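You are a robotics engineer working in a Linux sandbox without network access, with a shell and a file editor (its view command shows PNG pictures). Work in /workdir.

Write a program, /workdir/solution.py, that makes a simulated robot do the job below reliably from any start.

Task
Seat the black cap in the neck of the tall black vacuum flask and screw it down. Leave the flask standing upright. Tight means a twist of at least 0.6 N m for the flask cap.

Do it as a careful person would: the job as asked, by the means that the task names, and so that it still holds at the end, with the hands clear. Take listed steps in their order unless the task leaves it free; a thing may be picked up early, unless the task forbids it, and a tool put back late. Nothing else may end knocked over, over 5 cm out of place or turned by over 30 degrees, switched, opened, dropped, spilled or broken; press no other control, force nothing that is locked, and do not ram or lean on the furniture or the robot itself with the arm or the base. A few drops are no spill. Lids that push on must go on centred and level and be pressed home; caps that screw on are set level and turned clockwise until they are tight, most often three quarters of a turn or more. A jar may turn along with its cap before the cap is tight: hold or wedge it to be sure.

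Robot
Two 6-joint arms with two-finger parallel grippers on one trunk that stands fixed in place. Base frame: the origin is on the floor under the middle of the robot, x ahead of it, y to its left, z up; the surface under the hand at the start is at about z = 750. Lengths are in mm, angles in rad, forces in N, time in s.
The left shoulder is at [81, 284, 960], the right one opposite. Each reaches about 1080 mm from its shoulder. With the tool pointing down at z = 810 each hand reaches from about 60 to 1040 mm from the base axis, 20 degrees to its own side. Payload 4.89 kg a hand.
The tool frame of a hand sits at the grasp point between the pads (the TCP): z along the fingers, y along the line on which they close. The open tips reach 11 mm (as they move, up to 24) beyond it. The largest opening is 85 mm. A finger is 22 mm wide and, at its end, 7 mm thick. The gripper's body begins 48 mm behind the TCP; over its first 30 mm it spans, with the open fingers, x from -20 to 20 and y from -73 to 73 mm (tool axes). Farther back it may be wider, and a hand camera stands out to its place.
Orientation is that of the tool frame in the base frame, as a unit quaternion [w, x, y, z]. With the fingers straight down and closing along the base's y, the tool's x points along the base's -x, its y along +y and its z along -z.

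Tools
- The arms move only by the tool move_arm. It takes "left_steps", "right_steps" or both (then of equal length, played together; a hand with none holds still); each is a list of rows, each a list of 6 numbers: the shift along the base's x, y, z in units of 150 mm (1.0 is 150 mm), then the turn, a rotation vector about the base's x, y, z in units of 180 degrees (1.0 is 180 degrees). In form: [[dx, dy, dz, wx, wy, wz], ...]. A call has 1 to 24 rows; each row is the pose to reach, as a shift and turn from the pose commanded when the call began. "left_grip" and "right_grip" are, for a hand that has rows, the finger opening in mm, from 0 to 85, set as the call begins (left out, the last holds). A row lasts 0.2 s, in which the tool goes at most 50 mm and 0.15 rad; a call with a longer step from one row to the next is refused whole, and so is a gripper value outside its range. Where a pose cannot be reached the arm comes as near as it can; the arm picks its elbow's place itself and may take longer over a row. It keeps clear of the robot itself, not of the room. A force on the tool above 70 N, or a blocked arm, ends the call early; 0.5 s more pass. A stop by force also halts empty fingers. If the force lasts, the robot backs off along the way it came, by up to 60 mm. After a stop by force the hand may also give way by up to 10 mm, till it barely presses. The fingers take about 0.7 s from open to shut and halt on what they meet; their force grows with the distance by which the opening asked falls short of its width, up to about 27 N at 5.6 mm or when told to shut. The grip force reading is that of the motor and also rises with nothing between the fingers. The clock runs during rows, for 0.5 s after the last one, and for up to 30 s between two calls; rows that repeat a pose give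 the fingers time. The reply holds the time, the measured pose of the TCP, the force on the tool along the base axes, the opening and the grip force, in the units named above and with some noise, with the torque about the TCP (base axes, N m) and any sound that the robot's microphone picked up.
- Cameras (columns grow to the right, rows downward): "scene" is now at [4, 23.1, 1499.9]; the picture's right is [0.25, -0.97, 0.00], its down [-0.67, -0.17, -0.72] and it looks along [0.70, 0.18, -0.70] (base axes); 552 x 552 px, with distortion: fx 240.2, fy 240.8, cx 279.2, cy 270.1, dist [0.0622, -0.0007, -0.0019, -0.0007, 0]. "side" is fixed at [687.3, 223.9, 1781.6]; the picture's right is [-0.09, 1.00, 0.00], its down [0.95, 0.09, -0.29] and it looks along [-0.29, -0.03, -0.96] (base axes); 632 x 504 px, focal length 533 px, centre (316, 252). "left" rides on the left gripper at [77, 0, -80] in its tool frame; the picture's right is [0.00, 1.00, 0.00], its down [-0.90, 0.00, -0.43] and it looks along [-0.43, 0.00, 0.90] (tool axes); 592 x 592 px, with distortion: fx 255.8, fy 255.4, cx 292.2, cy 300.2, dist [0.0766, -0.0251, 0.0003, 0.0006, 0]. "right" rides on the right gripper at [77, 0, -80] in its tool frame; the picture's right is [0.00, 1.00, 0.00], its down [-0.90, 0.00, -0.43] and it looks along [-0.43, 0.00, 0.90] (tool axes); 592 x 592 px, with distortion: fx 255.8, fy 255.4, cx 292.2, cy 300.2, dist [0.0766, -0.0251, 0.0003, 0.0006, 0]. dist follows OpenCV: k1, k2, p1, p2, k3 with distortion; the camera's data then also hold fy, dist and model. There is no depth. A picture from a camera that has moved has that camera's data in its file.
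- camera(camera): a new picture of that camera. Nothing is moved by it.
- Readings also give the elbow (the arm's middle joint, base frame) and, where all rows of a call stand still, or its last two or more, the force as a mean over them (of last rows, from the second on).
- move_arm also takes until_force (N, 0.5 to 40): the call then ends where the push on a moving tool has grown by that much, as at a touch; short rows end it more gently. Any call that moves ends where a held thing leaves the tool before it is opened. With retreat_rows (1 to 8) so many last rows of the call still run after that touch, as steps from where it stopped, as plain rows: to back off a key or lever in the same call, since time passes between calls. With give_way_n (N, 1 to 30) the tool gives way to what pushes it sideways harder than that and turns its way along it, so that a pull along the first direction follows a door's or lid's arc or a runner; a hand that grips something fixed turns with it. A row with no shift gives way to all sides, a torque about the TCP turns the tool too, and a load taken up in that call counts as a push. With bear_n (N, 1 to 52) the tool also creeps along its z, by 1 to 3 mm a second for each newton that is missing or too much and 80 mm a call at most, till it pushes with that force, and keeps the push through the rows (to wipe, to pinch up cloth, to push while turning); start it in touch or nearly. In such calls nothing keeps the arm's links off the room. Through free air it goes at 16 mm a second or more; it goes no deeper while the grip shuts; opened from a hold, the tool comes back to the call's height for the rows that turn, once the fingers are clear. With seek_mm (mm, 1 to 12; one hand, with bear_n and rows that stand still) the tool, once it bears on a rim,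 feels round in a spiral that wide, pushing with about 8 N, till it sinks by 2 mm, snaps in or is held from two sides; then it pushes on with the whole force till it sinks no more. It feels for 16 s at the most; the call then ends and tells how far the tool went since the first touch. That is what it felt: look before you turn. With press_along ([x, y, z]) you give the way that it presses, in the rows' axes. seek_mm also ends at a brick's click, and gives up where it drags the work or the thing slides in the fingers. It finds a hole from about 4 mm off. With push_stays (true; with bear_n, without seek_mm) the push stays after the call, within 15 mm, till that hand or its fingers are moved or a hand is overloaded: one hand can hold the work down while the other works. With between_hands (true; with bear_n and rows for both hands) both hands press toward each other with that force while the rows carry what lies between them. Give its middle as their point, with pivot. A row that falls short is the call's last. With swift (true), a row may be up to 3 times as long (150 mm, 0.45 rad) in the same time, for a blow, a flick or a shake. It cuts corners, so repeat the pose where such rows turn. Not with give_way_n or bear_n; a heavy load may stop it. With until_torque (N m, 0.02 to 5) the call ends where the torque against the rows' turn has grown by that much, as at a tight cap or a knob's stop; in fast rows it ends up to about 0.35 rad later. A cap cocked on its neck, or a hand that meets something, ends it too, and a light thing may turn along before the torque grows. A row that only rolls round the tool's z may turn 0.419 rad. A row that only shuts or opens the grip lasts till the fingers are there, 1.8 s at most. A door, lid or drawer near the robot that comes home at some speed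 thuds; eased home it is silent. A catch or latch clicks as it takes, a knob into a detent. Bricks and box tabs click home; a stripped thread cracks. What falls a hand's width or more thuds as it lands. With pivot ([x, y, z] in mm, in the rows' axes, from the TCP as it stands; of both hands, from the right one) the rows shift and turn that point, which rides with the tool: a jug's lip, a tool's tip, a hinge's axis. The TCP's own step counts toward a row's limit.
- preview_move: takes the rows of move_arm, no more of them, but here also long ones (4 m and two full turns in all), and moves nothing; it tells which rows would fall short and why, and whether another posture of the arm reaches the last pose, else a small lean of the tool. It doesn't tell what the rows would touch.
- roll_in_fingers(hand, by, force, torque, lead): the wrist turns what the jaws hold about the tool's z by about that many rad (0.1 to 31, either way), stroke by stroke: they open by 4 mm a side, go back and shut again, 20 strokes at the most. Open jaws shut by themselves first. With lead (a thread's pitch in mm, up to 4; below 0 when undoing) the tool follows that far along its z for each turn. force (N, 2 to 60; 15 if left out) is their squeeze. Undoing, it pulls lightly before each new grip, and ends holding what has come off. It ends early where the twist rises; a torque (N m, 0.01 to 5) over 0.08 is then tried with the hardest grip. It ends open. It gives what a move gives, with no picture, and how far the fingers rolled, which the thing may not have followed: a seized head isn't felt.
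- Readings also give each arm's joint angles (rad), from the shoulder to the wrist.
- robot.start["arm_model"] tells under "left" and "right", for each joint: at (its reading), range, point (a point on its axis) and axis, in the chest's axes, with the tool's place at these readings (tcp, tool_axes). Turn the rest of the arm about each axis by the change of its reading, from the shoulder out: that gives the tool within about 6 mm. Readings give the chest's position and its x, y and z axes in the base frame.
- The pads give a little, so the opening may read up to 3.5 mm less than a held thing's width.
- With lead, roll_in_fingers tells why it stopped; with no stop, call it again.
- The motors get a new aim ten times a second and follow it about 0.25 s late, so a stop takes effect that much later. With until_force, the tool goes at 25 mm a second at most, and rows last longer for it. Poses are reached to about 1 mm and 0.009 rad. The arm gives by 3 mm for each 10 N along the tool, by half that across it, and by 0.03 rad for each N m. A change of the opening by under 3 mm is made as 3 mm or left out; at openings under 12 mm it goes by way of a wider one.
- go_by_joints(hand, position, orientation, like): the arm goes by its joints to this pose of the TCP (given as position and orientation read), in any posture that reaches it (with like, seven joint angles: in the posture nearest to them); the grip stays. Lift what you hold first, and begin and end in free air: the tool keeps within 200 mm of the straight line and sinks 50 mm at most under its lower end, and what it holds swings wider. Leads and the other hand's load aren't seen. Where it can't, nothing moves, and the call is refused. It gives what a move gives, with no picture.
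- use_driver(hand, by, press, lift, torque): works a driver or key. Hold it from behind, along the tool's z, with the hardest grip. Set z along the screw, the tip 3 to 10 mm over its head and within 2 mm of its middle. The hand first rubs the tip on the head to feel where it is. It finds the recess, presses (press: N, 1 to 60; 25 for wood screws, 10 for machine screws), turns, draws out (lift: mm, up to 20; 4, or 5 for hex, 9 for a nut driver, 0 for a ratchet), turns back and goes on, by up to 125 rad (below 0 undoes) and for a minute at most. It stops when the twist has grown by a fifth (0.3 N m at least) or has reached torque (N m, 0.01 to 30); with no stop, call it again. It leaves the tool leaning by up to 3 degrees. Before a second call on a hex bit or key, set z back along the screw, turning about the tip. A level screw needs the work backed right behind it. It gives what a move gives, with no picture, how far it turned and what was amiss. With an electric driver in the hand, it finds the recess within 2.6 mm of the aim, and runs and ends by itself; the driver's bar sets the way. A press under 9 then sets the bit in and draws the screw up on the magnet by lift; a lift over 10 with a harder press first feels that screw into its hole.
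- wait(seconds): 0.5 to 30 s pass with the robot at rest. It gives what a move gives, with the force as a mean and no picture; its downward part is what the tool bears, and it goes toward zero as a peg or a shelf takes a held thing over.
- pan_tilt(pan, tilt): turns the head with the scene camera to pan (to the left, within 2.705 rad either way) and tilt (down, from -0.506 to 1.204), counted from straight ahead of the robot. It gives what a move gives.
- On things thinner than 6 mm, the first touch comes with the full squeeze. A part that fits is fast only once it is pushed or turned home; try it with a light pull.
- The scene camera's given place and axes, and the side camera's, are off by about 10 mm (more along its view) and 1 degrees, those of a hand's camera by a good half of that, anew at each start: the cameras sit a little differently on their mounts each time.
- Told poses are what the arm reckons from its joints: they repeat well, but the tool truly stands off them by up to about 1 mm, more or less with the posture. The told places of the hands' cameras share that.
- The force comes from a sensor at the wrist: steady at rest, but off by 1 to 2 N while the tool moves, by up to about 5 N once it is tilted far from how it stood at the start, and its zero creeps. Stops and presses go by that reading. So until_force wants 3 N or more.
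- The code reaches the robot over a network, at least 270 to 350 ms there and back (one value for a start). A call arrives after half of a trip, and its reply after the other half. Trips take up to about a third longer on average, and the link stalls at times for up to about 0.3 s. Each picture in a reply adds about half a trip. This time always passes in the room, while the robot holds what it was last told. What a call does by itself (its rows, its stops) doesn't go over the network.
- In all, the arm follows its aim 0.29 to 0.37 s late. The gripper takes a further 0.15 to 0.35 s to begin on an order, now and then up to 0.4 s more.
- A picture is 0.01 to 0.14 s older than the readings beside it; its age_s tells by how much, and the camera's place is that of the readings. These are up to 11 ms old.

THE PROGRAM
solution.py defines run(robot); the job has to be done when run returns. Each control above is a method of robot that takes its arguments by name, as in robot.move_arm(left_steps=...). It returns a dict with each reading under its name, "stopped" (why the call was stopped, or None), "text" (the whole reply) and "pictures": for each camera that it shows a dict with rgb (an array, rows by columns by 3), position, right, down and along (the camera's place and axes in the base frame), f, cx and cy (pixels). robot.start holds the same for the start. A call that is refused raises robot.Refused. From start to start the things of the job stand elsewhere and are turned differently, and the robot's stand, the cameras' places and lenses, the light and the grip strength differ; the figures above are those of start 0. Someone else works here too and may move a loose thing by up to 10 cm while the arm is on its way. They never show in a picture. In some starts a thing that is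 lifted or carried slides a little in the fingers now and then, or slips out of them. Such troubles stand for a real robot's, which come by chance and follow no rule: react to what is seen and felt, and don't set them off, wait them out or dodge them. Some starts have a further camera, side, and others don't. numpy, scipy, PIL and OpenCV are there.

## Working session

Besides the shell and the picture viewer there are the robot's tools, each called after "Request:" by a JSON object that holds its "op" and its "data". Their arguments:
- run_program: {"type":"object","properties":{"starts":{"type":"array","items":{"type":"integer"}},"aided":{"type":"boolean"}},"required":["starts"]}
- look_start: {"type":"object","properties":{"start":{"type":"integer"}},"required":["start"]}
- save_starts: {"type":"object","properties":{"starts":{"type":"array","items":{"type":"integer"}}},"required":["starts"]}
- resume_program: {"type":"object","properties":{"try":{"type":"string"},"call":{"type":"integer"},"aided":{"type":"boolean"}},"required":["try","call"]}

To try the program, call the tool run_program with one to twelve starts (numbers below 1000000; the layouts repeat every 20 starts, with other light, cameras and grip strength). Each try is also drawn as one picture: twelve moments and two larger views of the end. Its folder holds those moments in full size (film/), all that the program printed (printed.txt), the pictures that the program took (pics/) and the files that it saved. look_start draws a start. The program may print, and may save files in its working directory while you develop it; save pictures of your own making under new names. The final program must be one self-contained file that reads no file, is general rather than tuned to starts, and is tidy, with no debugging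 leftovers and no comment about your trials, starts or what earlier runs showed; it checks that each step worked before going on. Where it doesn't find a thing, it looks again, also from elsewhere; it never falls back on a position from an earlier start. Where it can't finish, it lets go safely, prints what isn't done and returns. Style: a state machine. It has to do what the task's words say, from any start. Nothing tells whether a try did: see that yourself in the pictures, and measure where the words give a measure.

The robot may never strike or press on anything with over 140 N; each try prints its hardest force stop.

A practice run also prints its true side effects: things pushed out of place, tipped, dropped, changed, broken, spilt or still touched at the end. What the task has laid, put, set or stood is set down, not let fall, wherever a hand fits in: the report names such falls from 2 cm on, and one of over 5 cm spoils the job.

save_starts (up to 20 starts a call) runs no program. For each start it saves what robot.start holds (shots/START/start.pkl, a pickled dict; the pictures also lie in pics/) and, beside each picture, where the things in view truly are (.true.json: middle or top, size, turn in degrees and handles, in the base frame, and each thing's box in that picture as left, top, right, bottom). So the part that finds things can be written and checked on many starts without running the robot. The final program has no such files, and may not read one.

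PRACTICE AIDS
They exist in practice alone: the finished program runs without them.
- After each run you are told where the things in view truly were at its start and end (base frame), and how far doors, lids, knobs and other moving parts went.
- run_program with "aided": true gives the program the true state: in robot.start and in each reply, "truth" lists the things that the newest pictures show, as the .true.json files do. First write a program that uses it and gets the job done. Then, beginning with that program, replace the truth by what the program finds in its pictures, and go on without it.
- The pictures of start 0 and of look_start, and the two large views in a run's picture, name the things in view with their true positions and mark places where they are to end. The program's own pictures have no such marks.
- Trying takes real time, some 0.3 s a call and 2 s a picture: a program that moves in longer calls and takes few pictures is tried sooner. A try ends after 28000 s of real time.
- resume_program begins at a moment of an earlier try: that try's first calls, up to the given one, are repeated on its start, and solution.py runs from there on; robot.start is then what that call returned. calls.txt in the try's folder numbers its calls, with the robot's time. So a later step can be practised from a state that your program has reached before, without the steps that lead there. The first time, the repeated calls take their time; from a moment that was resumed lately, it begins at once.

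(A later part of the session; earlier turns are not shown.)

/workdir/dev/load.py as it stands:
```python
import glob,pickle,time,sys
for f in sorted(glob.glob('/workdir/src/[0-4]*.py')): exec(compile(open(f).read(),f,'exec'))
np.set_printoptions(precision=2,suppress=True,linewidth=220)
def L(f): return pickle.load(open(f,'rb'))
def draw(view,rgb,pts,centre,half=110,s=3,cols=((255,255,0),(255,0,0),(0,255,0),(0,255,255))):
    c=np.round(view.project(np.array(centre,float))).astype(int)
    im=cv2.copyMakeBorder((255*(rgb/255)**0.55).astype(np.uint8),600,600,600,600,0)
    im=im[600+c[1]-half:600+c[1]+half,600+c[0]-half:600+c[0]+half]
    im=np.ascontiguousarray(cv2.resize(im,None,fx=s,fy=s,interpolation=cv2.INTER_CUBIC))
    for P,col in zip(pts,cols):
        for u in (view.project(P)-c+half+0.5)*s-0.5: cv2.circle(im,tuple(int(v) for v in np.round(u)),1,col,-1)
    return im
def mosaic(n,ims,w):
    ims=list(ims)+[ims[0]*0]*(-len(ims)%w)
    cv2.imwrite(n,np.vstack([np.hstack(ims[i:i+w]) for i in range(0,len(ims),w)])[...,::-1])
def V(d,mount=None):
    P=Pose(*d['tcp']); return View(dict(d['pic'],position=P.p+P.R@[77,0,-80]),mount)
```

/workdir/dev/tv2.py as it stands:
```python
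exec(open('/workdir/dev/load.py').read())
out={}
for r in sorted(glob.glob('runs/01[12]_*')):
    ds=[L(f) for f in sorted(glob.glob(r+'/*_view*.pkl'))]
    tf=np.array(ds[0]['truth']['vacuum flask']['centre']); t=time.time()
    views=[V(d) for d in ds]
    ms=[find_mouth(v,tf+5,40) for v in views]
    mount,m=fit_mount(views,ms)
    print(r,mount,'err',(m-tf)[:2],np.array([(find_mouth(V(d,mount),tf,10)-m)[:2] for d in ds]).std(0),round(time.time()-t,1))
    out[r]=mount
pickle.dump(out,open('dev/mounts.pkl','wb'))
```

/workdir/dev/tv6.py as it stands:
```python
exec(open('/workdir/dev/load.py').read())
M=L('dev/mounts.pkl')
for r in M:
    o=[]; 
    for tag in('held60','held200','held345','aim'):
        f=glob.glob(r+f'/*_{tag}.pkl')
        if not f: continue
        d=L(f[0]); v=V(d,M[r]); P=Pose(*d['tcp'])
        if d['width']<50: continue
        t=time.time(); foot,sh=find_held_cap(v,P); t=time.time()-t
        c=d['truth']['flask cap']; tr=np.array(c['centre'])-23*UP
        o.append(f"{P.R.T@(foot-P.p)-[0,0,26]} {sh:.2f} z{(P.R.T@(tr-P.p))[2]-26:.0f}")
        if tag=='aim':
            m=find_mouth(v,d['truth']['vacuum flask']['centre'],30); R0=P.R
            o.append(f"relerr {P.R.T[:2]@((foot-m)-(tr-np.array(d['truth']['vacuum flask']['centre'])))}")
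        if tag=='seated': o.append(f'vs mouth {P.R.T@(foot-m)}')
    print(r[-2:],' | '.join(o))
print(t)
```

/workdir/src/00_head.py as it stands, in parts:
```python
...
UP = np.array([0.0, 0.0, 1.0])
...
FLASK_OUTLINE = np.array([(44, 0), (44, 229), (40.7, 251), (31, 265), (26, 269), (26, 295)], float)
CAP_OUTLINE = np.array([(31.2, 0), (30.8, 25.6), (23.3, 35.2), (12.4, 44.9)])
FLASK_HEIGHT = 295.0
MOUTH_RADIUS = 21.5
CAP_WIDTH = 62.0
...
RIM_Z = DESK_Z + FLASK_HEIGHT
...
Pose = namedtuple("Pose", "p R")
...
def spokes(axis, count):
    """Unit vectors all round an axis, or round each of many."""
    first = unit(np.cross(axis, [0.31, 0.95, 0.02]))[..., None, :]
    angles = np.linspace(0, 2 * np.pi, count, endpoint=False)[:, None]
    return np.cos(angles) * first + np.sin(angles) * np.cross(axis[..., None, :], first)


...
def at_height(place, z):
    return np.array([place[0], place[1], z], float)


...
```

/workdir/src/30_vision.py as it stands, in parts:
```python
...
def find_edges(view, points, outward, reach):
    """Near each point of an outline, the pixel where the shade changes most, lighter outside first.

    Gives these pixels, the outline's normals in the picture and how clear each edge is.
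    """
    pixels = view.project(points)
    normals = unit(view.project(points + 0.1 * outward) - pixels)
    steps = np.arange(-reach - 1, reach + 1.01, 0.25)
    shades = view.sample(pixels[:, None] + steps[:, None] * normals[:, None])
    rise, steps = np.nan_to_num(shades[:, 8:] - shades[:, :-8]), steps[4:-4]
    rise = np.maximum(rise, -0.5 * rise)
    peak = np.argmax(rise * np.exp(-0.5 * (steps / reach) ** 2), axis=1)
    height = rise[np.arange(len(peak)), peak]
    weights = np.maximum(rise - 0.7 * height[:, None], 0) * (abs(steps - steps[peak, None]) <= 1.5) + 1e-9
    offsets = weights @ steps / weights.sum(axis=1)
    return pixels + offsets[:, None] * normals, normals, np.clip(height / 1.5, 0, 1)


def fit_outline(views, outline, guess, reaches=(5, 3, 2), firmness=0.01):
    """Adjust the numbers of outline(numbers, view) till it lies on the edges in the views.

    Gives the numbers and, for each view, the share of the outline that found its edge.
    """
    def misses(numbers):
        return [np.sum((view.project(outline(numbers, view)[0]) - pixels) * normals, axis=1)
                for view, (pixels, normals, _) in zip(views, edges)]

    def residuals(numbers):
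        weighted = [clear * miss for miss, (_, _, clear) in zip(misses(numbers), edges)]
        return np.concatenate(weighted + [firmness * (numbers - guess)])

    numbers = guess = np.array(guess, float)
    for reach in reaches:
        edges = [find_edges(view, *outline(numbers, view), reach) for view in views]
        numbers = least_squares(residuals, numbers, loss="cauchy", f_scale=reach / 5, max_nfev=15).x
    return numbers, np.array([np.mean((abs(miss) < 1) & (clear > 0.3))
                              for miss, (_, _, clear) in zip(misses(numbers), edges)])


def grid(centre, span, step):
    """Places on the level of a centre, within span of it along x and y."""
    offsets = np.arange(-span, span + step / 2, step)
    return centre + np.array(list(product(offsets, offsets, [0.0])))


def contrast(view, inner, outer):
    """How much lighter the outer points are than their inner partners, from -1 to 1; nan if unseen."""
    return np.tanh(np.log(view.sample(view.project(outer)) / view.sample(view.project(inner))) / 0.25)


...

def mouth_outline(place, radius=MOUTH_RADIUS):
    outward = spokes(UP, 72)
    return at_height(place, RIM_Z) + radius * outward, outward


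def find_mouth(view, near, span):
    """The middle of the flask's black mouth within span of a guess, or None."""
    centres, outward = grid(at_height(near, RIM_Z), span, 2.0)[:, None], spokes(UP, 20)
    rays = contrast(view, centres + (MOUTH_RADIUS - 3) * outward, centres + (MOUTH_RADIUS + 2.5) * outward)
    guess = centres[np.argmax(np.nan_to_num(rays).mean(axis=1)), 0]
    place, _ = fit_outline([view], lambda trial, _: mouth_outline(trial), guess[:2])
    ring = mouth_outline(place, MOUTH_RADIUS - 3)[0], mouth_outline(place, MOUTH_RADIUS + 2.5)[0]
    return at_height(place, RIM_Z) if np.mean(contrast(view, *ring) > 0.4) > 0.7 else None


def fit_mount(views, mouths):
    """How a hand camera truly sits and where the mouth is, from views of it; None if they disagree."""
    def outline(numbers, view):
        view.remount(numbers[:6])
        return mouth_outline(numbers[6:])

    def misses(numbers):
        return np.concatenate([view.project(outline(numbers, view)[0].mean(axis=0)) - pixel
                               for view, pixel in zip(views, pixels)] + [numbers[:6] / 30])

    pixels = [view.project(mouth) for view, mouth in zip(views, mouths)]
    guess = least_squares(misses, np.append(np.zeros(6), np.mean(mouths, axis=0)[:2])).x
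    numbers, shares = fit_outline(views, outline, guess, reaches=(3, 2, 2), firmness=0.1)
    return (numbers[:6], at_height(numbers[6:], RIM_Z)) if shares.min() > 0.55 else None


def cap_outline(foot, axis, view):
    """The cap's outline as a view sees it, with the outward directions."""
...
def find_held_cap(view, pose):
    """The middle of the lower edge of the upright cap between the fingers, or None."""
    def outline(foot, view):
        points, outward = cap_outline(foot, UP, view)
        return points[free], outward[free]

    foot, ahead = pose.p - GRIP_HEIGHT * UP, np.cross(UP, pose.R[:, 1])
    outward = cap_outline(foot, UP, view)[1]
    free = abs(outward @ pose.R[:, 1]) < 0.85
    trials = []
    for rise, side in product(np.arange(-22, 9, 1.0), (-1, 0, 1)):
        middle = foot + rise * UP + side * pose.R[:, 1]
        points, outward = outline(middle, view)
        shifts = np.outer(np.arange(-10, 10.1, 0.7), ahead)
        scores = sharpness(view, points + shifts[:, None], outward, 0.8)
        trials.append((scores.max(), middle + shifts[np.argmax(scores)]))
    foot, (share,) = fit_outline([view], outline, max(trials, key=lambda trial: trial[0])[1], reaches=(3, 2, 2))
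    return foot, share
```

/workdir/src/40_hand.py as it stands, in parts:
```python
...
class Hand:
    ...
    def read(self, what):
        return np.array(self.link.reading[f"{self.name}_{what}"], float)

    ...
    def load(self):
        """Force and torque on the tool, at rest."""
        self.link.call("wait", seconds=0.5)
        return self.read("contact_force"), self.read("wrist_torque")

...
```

View /workdir/pics/m.png

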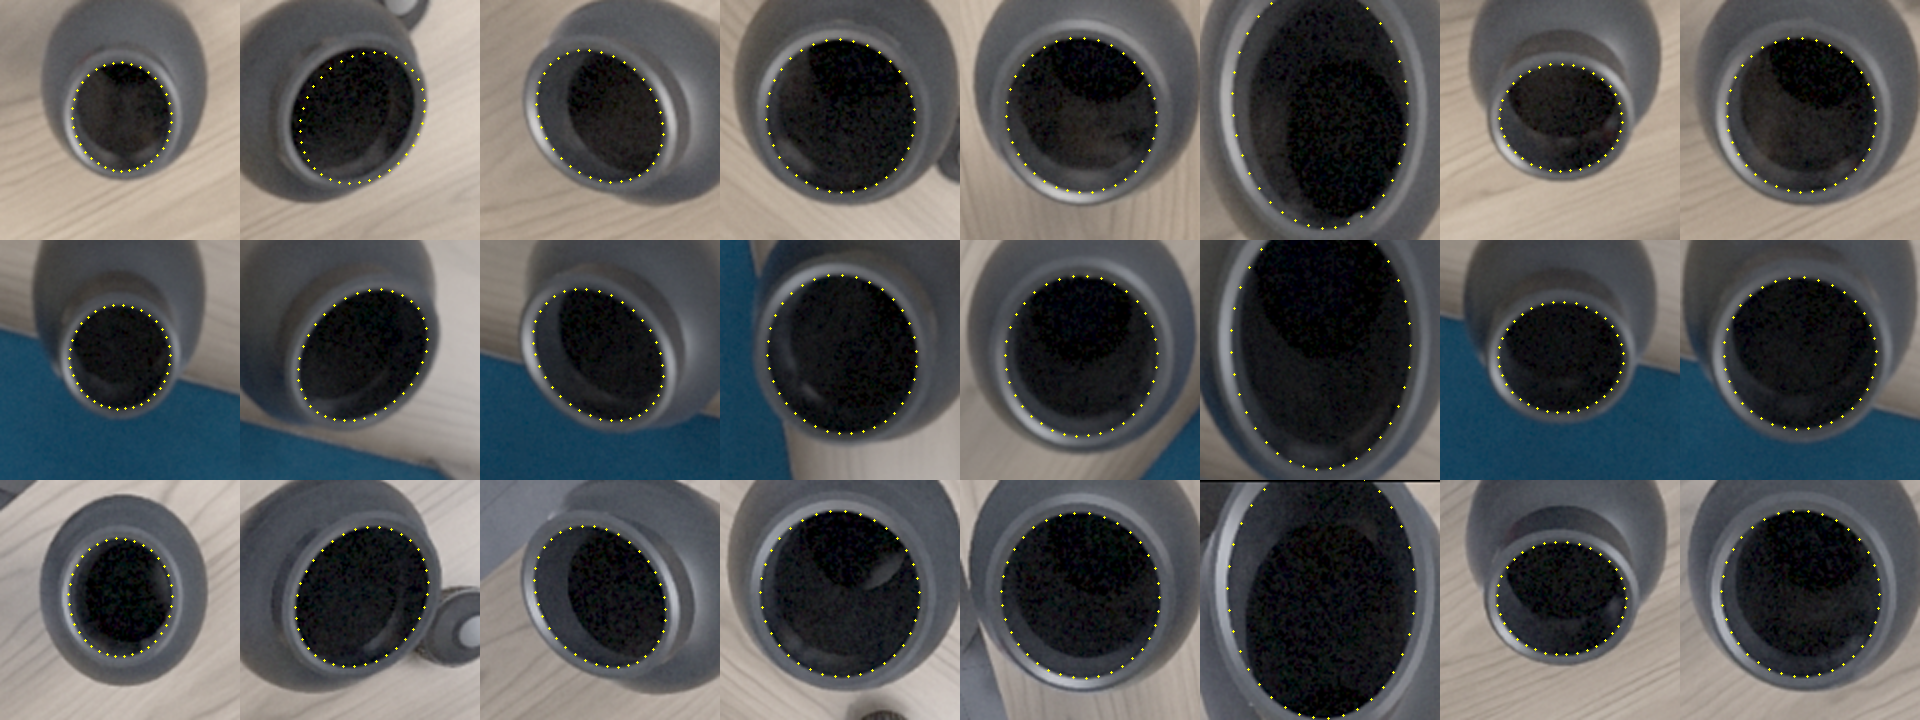

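```bash
cd /workdir && python3 - <<'EOF'
p='/workdir/src/30_vision.py'; s=open(p).read()
s=s.replace("peak = np.argmax(rise * np.exp(-0.5 * (steps / reach) ** 2), axis=1)","peak = np.argmax(np.sqrt(rise) * np.exp(-0.5 * (steps / reach) ** 2), axis=1)")
s=s.replace("reaches=(5, 3, 2), firmness","reaches=(3, 2, 2), firmness").replace(", reaches=(3, 2, 2))",")").replace("guess, reaches=(3, 2, 2), firmness=0.1)","guess, firmness=0.1)")
open(p,'w').write(s)
EOF
python3 dev/tv2.py
cat > dev/tv4.py <<'EOF'
exec(open('/workdir/dev/load.py').read())
M=L('dev/mounts.pkl')
views=[];g=[]
for r in M:
    for tag in('held60','held200','aim'):
        f=glob.glob(r+f'/*_{tag}.pkl')
        if not f: continue
        d=L(f[0]); v=V(d,M[r]); v.k=len(views); v.tcp=Pose(*d['tcp'])
        if d['width']<50: continue
        c=np.array(d['truth']['flask cap']['centre'])-22.8*UP; views.append(v); g+=list(c)
def ol(n,v):
    global CAP_OUTLINE
    CAP_OUTLINE=np.array([(n[0],0),(n[1],n[2]),(n[3],n[4]),(n[5],n[6])])
    P,o=cap_outline(n[7+3*v.k:10+3*v.k],UP,v)
    return P[v.keep],o[v.keep]
n0=np.array([31.2,30.8,25.6,23.3,35.2,12.4,44.9]+g,float)
for v in views:
    v.keep=slice(None); P,o=ol(n0,v); v.keep=abs(o@v.tcp.R[:,1])<0.85
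n,sh=fit_outline(views,ol,n0,(3,2,2),firmness=np.array([0.1]*7+[0.6]*len(g)))
print(n[:7],np.array(sh)); E=np.array([v.tcp.R.T@(n-n0)[7+3*v.k:10+3*v.k] for v in views]); print(E.mean(0),E.std(0))
EOF
time python3 dev/tv4.py
```

```text
runs/011_start21 [-1.95  2.85 -1.9  -6.72 -5.58  9.  ] err [-0.36 -0.33] [0.11 0.16] 2.4
runs/012_start22 [  7.51  -3.74  -6.69  -9.78 -10.47  -0.95] err [0.56 0.01] [0.11 0.85] 2.9
runs/012_start23 [  6.94  -0.71  10.91 -10.28  -6.76 -16.39] err [ 0.37 -0.06] [0.16 0.25] 3.0
runs/012_start24 [-2.14  5.19 -1.28 -5.99  5.9  -6.47] err [0.18 0.25] [0.13 0.13] 2.6
runs/012_start25 [-0.55 -2.3   5.54 -9.27 15.62 -9.55] err [-0.24  0.37] [0.6 0.8] 2.9
runs/012_start26 [-1.82 -7.21 -3.94 -9.03 -4.88 -9.08] err [-0.41  0.74] [0.17 0.08] 2.2
runs/012_start27 [-4.5  -2.07 -0.78 -6.56 -5.   -0.77] err [-0.75  0.04] [0.39 0.64] 2.4
runs/012_start28 [-2.87  0.85 -3.11 -2.45  1.78 -3.83] err [0.72 0.86] [0.24 0.31] 2.5
runs/012_start29 [ 0.33 -2.11 -9.88 -4.35  2.42  1.59] err [-0.54  0.  ] [0.23 0.17] 2.7
runs/012_start30 [ 9.3  -2.47  1.77 -9.98  2.84 -2.29] err [-0.36  0.06] [0.9  0.95] 2.4
runs/012_start31 [-2.92 -4.03 -1.54 -3.93 -8.43  1.3 ] err [-0.77  0.02] [0.34 0.8 ] 2.3
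runs/012_start32 [ 6.11  2.63 -3.96 -9.64  8.75 -1.49] err [0.05 0.03] [0.07 0.26] 2.7
runs/012_start33 [ 1.59  3.97  5.62  1.7   1.37 -1.56] err [0.57 0.76] [0.17 0.17] 2.5
[31.17 30.93 24.59 25.05 33.29 11.91 44.75] [0.98 0.98 0.86 0.98 0.78 0.88 1.   0.96 0.98 0.98 0.96 0.53 0.94 0.72 1.   0.98 0.92 0.9  0.73 0.98 0.96 1.   1.   1.   0.77 0.88 0.81 0.94 1.   0.92 0.66 1.   0.73 0.9  0.94]
[-0.39  0.07 -0.24] [0.52 0.54 0.47]
real	1m42.138s
user	1m42.549s
sys	0m0.248s
```

```bash
cd /workdir && python3 - <<'EOF'
p='/workdir/src/30_vision.py'; s=open(p).read()
i=s.index('def find_mouth'); j=s.index('def fit_mount')
s=s[:i]+'''def find_mouth(view, near, span):
    """The middle of the flask's black mouth within span of a guess, or None."""
    def rays(centres, margin):
        outward = spokes(UP, 24)
        return np.nan_to_num(contrast(view, centres + (MOUTH_RADIUS - margin) * outward,
                                      centres + (MOUTH_RADIUS + margin) * outward))

    place = at_height(near, RIM_Z)
    for span, margin in ((span, 3.0), (4, 1.0)):
        places = grid(place, span, 0.7 * margin)
        place = places[np.argmax(rays(places[:, None], margin).mean(axis=1))]
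    place = at_height(fit_outline([view], lambda trial, _: mouth_outline(trial), place[:2])[0], RIM_Z)
    return place if np.mean(rays(place, 3.0) > 0.5) > 0.75 else None


'''+s[j:]
s=s.replace('''def mouth_outline(place, radius=MOUTH_RADIUS):
    outward = spokes(UP, 72)
    return at_height(place, RIM_Z) + radius * outward, outward''','''def mouth_outline(place):
    outward = spokes(UP, 72)
    return at_height(place, RIM_Z) + MOUTH_RADIUS * outward, outward''')
open(p,'w').write(s)
p='/workdir/src/00_head.py'; s=open(p).read()
s=s.replace("[(31.2, 0), (30.8, 25.6), (23.3, 35.2), (12.4, 44.9)]","[(31, 0), (31, 24.6), (25, 33.3), (12, 44.8)]").replace("MOUTH_RADIUS = 21.5","MOUTH_RADIUS = 21.6")
open(p,'w').write(s)
EOF
python3 dev/tv2.py; python3 dev/tv6.py
```

```text
runs/011_start21 [-1.9   2.77 -2.27 -7.7  -5.83  8.88] err [-0.36 -0.32] [0.09 0.15] 2.4
runs/012_start22 [  7.53  -3.83  -7.05 -10.7  -10.61  -0.69] err [0.57 0.01] [0.05 0.18] 2.5
runs/012_start23 [  7.01  -0.77  10.5  -11.25  -7.2  -16.51] err [ 0.37 -0.07] [0.06 0.18] 3.0
runs/012_start24 [-2.11  5.24 -1.52 -6.09  5.83 -6.76] err [0.16 0.26] [0.12 0.11] 2.4
runs/012_start25 [ -0.55  -2.43   5.18 -10.58  15.53  -9.1 ] err [-0.24  0.37] [0.18 0.16] 2.7
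runs/012_start26 [ -1.77  -7.36  -4.28 -10.26  -5.24  -9.06] err [-0.41  0.74] [0.14 0.05] 1.7
runs/012_start27 [-4.48 -2.22 -1.16 -8.01 -5.06 -1.08] err [-0.76  0.06] [0.17 0.09] 2.0
runs/012_start28 [-2.75  0.75 -3.54 -3.67  1.13 -4.02] err [0.71 0.85] [0.21 0.26] 2.2
runs/012_start29 [  0.3   -2.31 -10.31  -6.01   2.55   1.92] err [-0.56  0.03] [0.26 0.14] 2.2
runs/012_start30 [  9.41  -2.66   1.35 -11.76   2.3   -2.61] err [-0.35  0.06] [0.17 0.23] 2.1
runs/012_start31 [-3.06 -4.18 -2.01 -5.44 -7.69  1.79] err [-0.77  0.02] [0.09 0.21] 1.8
runs/012_start32 [  6.17   2.48  -4.33 -11.01   8.46  -1.45] err [0.06 0.03] [0.07 0.22] 2.2
runs/012_start33 [ 1.72  3.9   5.43  0.84  0.67 -2.06] err [0.58 0.77] [0.17 0.18] 2.2
21 [-0.4   0.19 -0.66] 1.00 z-0 | [-0.5   0.21 -0.67] 0.98 z1 | [-0.65  0.13 -0.38] 0.88 z0 | [-0.42  0.06 -1.09] 0.86 z0 | relerr [ 0.01 -0.39]
22 [-0.53  0.14 -0.06] 0.94 z1 | [-0.32  0.1   0.05] 0.84 z0 | [-0.35  0.03  0.12] 0.70 z0 | [-0.29  0.33  0.29] 0.88 z1 | relerr [-0.51  0.7 ]
23 [-0.56 -0.19 -0.03] 1.00 z1 | [-0.59 -0.31  0.08] 0.94 z2 | [-0.46 -0.21  0.45] 0.84 z2 | [-0.3  -0.51 -0.19] 0.96 z0 | relerr [-0.25 -0.66]
24 [-0.96  0.23  0.22] 1.00 z1 | [-1.03 -0.09  0.33] 0.94 z1 | [-1.09  0.29  0.18] 0.76 z1 | [-1.51 -0.56  0.98] 0.65 z1 | relerr [ 0.78 -0.27]
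25 [ 0.41  0.25 -1.05] 0.96 z-0 | [ 0.5   0.05 -1.02] 0.76 z-1 | [ 0.41  0.36 -1.18] 0.80 z-1 | [ 2.56 -0.01 12.55] 1.00 z13 | relerr [0.41 0.5 ]
26 [-0.21  0.51  0.14] 0.96 z1
27 [-0.75 -0.07 -0.15] 0.90 z0 | [-0.93 -0.01  2.27] 0.90 z2 | [ 0.18 -0.4  12.88] 0.86 z13 | [ 0.09 -0.15 12.83] 0.76 z13 | relerr [-0.32 -0.33]
28 [-0.71 -0.15 -0.41] 1.00 z0 | [-0.45 -0.13 -0.1 ] 0.96 z1 | [-0.45 -0.25 -0.74] 0.81 z1 | [-0.78 -0.13 -0.26] 1.00 z1 | relerr [ 0.4  -0.14]
29 [ 0.82 -0.12 -0.75] 1.00 z1 | [0.56 0.14 5.01] 1.00 z6 | [0.36 0.02 5.29] 0.88 z6 | [1.01 0.06 4.15] 0.77 z6 | relerr [0.55 0.13]
30 [ 0.98 -0.04 -0.81] 0.92 z1 | [ 0.87 -0.01 -0.97] 0.81 z0 | [ 0.79 -0.05 -0.93] 0.73 z1 | [ 0.87  0.16 -1.42] 0.94 z-0 | relerr [0.73 0.24]
31 [0.58 0.45 0.04] 1.00 z1 | [0.5  0.31 0.26] 0.90 z1 | [ 0.65  0.53 -0.09] 0.86 z1 | [ 0.01 -0.25  0.65] 0.64 z1 | relerr [-0.21 -1.1 ]
32 [-0.68 -0.01 -1.16] 1.00 z-0 | [-0.62 -0.18 -1.45] 0.76 z0 | [-0.77 -0.32 -0.82] 0.82 z0 | [-0.66 -0.11 -1.62] 0.92 z0 | relerr [0.1  0.61]
33 [-0.68  0.13 -0.25] 0.94 z0
0.30770015716552734
```

```bash
cd /workdir && for r in runs/012_start2[2-9] runs/012_start3[0-2]; do echo $r $(grep -m1 gripped $r/printed.txt | grep -o 'gf [0-9.]*') ; grep -E "stroke|step" $r/printed.txt | sed -E 's/.*(stroke [0-9]+ total -?[0-9]+|step).* T \[ *([-0-9.]+) +([-0-9.]+) +([-0-9.]+) *\].*/\1 \4/' | tr '\n' ';' | cut -c1-330; echo; done; tail -12 runs/012_start24/printed.txt | cut -c1-250
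```

```text
runs/012_start22 gf 42.6
stroke 0 total 240 0.07;stroke 1 total 337 -0.23;step 0.29;step 0.48;step 0.53;step 0.57;step 0.79;step 0.7;step 0.7;step 0.84;step 1.06;

runs/012_start23 gf 23.9
stroke 0 total 241 0.05;stroke 1 total 337 -0.19;step 0.19;step 0.44;step 0.27;step 0.63;step 0.71;step 0.83;step 0.9;

runs/012_start24 gf 36.0
stroke 0 total 239 0.05;stroke 1 total 338 -0.21;step 0.22;step 0.32;step 0.37;step 0.4;step 0.62;step 0.8;step 0.87;

runs/012_start25 gf 32.2
stroke 0 total 240 0.06;stroke 1 total 338 -0.31;step 0.32;step 0.48;step 0.44;step 0.59;step 0.66;step 0.71;step 0.72;step 0.83;step 1.01;

runs/012_start26 gf 34.6

runs/012_start27 gf 26.3
stroke 0 total 240 0.06;stroke 1 total 338 -0.24;step 0.28;step 0.27;step 0.28;step 0.57;step 0.52;step 0.55;step 0.81;step 0.69;step 0.89;

runs/012_start28 gf 32.5
stroke 0 total 240 0.04;stroke 1 total 339 -0.24;step 0.31;step 0.35;step 0.47;step 0.55;step 0.71;step 0.73;step 0.77;step 0.37;step 0.52;step 0.63;step 0.91;

runs/012_start29 gf 24.6
stroke 0 total 241 0.07;stroke 1 total 337 -0.2;step 0.28;step 0.42;step 0.47;step 0.48;step 0.51;step 0.73;step 0.63;step 0.96;

runs/012_start30 gf 26.5
stroke 0 total 240 0.04;stroke 1 total 339 -0.23;step 0.15;step 0.31;step 0.41;step 0.47;step 0.7;step 0.72;step 0.77;step 0.79;step 0.25;step 0.24;step 0.8;step 1.;

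runs/012_start31 gf 28.7
stroke 0 total 241 0.07;stroke 1 total 339 -0.34;step 0.19;step 0.47;step 0.44;step 0.62;step 0.55;step 0.75;step 0.89;

runs/012_start32 gf 42.4
stroke 0 total 241 0.07;stroke 1 total 338 -0.28;step 0.29;step 0.34;step 0.44;step 0.48;step 0.72;step 0.72;step 0.9;

 150.5   step fl ([447.0, -127.0, 897.0], 51.0, 0) cap ([447.0, -127.0, 1046.0], -154.0, 0) | right p [ 445.5 -127.7 1049.6] w 61.6 gf 35.7 F [ 0.2 -0.4 -0.1] T [-0.04  0.02  0.62] rel [-1.62 -0.24  3.61]
 153.3   step fl ([448.0, -127.0, 897.0], 51.0, 0) cap ([448.0, -127.0, 1046.0], -156.0, 0) | right p [ 445.7 -127.7 1049.5] w 61.6 gf 35.3 F [-1.9 -0.2 -0.1] T [0.06 0.07 0.8 ] rel [-2.31 -0.6   3.51]
 156.2   step fl ([448.0, -127.0, 897.0], 51.0, 0) cap ([448.0, -127.0, 1046.0], -158.0, 0) | right p [ 445.6 -127.6 1049.5] w 61.6 gf 35.3 F [-2.3 -0.1  0.1] T [0.05 0.04 0.87] rel [-2.37 -0.64  3.51]
 156.2 tight fl ([448.0, -127.0, 897.0], 51.0, 0) cap ([448.0, -127.0, 1046.0], -158.0, 0) | left p [ 447.1 -127.   999.1] w 86.1 gf 35.8 F [ 0.8  1.6 24.6] T [-0.03 -0.04 -0.93] rel [-46.88   0.54   1.47]
 158.1 h open fl ([448.0, -127.0, 897.0], 51.0, 0) cap ([448.0, -127.0, 1046.0], -158.0, 0) | left p [ 447.4 -127.   998.7] w 86.1 gf 1.1 F [-1.1 -0.9 22.7] T [-0.03 -0.14 -0.61] rel [-47.29   0.28   1.14]
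 160.0 h up fl ([449.0, -126.0, 901.0], 52.0, 0) cap ([448.0, -126.0, 1049.0], -158.0, 0) | left p [ 448.2 -126.7 1002.3] w 86.1 gf 1.5 F [ -0.6   0.5 -13.7] T [-0.07 -0.11 -0.98] rel [-46.68   0.29  -1.37]
 160.0    fl ([449.0, -126.0, 901.0], 52.0, 0) cap ([448.0, -126.0, 1049.0], -158.0, 0) | right p [ 446.2 -127.5 1053.1] w 61.6 gf 35.9 F [-0.1 -0.2  7.5] T [0.1  0.06 0.88] rel [-2.28  0.42  4.11]
 162.6 h out fl ([437.0, -120.0, 900.0], 50.0, 5) cap ([448.0, -126.0, 1048.0], -159.0, 5) | left p [ 361.   -44.  1017.4] w 85.3 gf 0.0 F [-0.9  0.1 -0.6] T [-0.04 -0.09 -0.01] rel [-30.92  -3.23 119.43]
 162.6    fl ([437.0, -120.0, 900.0], 50.0, 5) cap ([448.0, -126.0, 1048.0], -159.0, 5) | right p [ 445.4 -126.5 1052.8] w 61.9 gf 36.2 F [-2.3  1.9  7. ] T [0.74 0.49 0.04] rel [-2.5 -0.9  4.8]
 164.8 t open fl ([430.0, -117.0, 898.0], 49.0, 2) cap ([433.0, -120.0, 1047.0], -160.0, 2) | right p [ 445.3 -126.5 1052.8] w 85.3 gf 0.6 F [-0.3  0.5 -0.3] T [0.   0.02 0.01] rel [ 7.82 11.39  6.02]
 166.8 pic done fl ([427.0, -114.0, 897.0], 49.0, 0) cap ([427.0, -114.0, 1046.0], -160.0, 0) | right p [ 445.9 -127.7 1140. ] w 84.8 gf 0.0 F [ 0.3 -0.5 -0.4] T [0.07 0.04 0.  ] rel [10.8  20.95 93.94]
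 166.8 pic doneside fl ([427.0, -114.0, 897.0], 49.0, 0) cap ([427.0, -114.0, 1046.0], -160.0, 0) | left p [ 360.6  -44.  1017.1] w 85.3 gf 0.1 F [-1.1  0.1 -0.5] T [-0.03 -0.07 -0.01] rel [-29.44  -7.99  95.99]
```

```bash
cd /workdir && python3 -c "
import pickle,cv2,numpy as np,glob
fs=[f for s in (21,23,24,27,28,29) for f in glob.glob(f'runs/01?_start{s}/*done.pkl')]
fs+=[f.replace('18_done','19_doneside') for f in fs]
ims=[]
for f in fs:
    d=pickle.load(open(f,'rb')); im=d['pic']['rgb']; im=(255*(im/255)**0.55).astype(np.uint8)
    im=np.ascontiguousarray(im[170:490,136:456]); ims.append(im)
cv2.imwrite('pics/m.png',np.vstack([np.hstack(ims[i*6:i*6+6]) for i in range(2)])[...,::-1])
"
```

```text
(no output)
```

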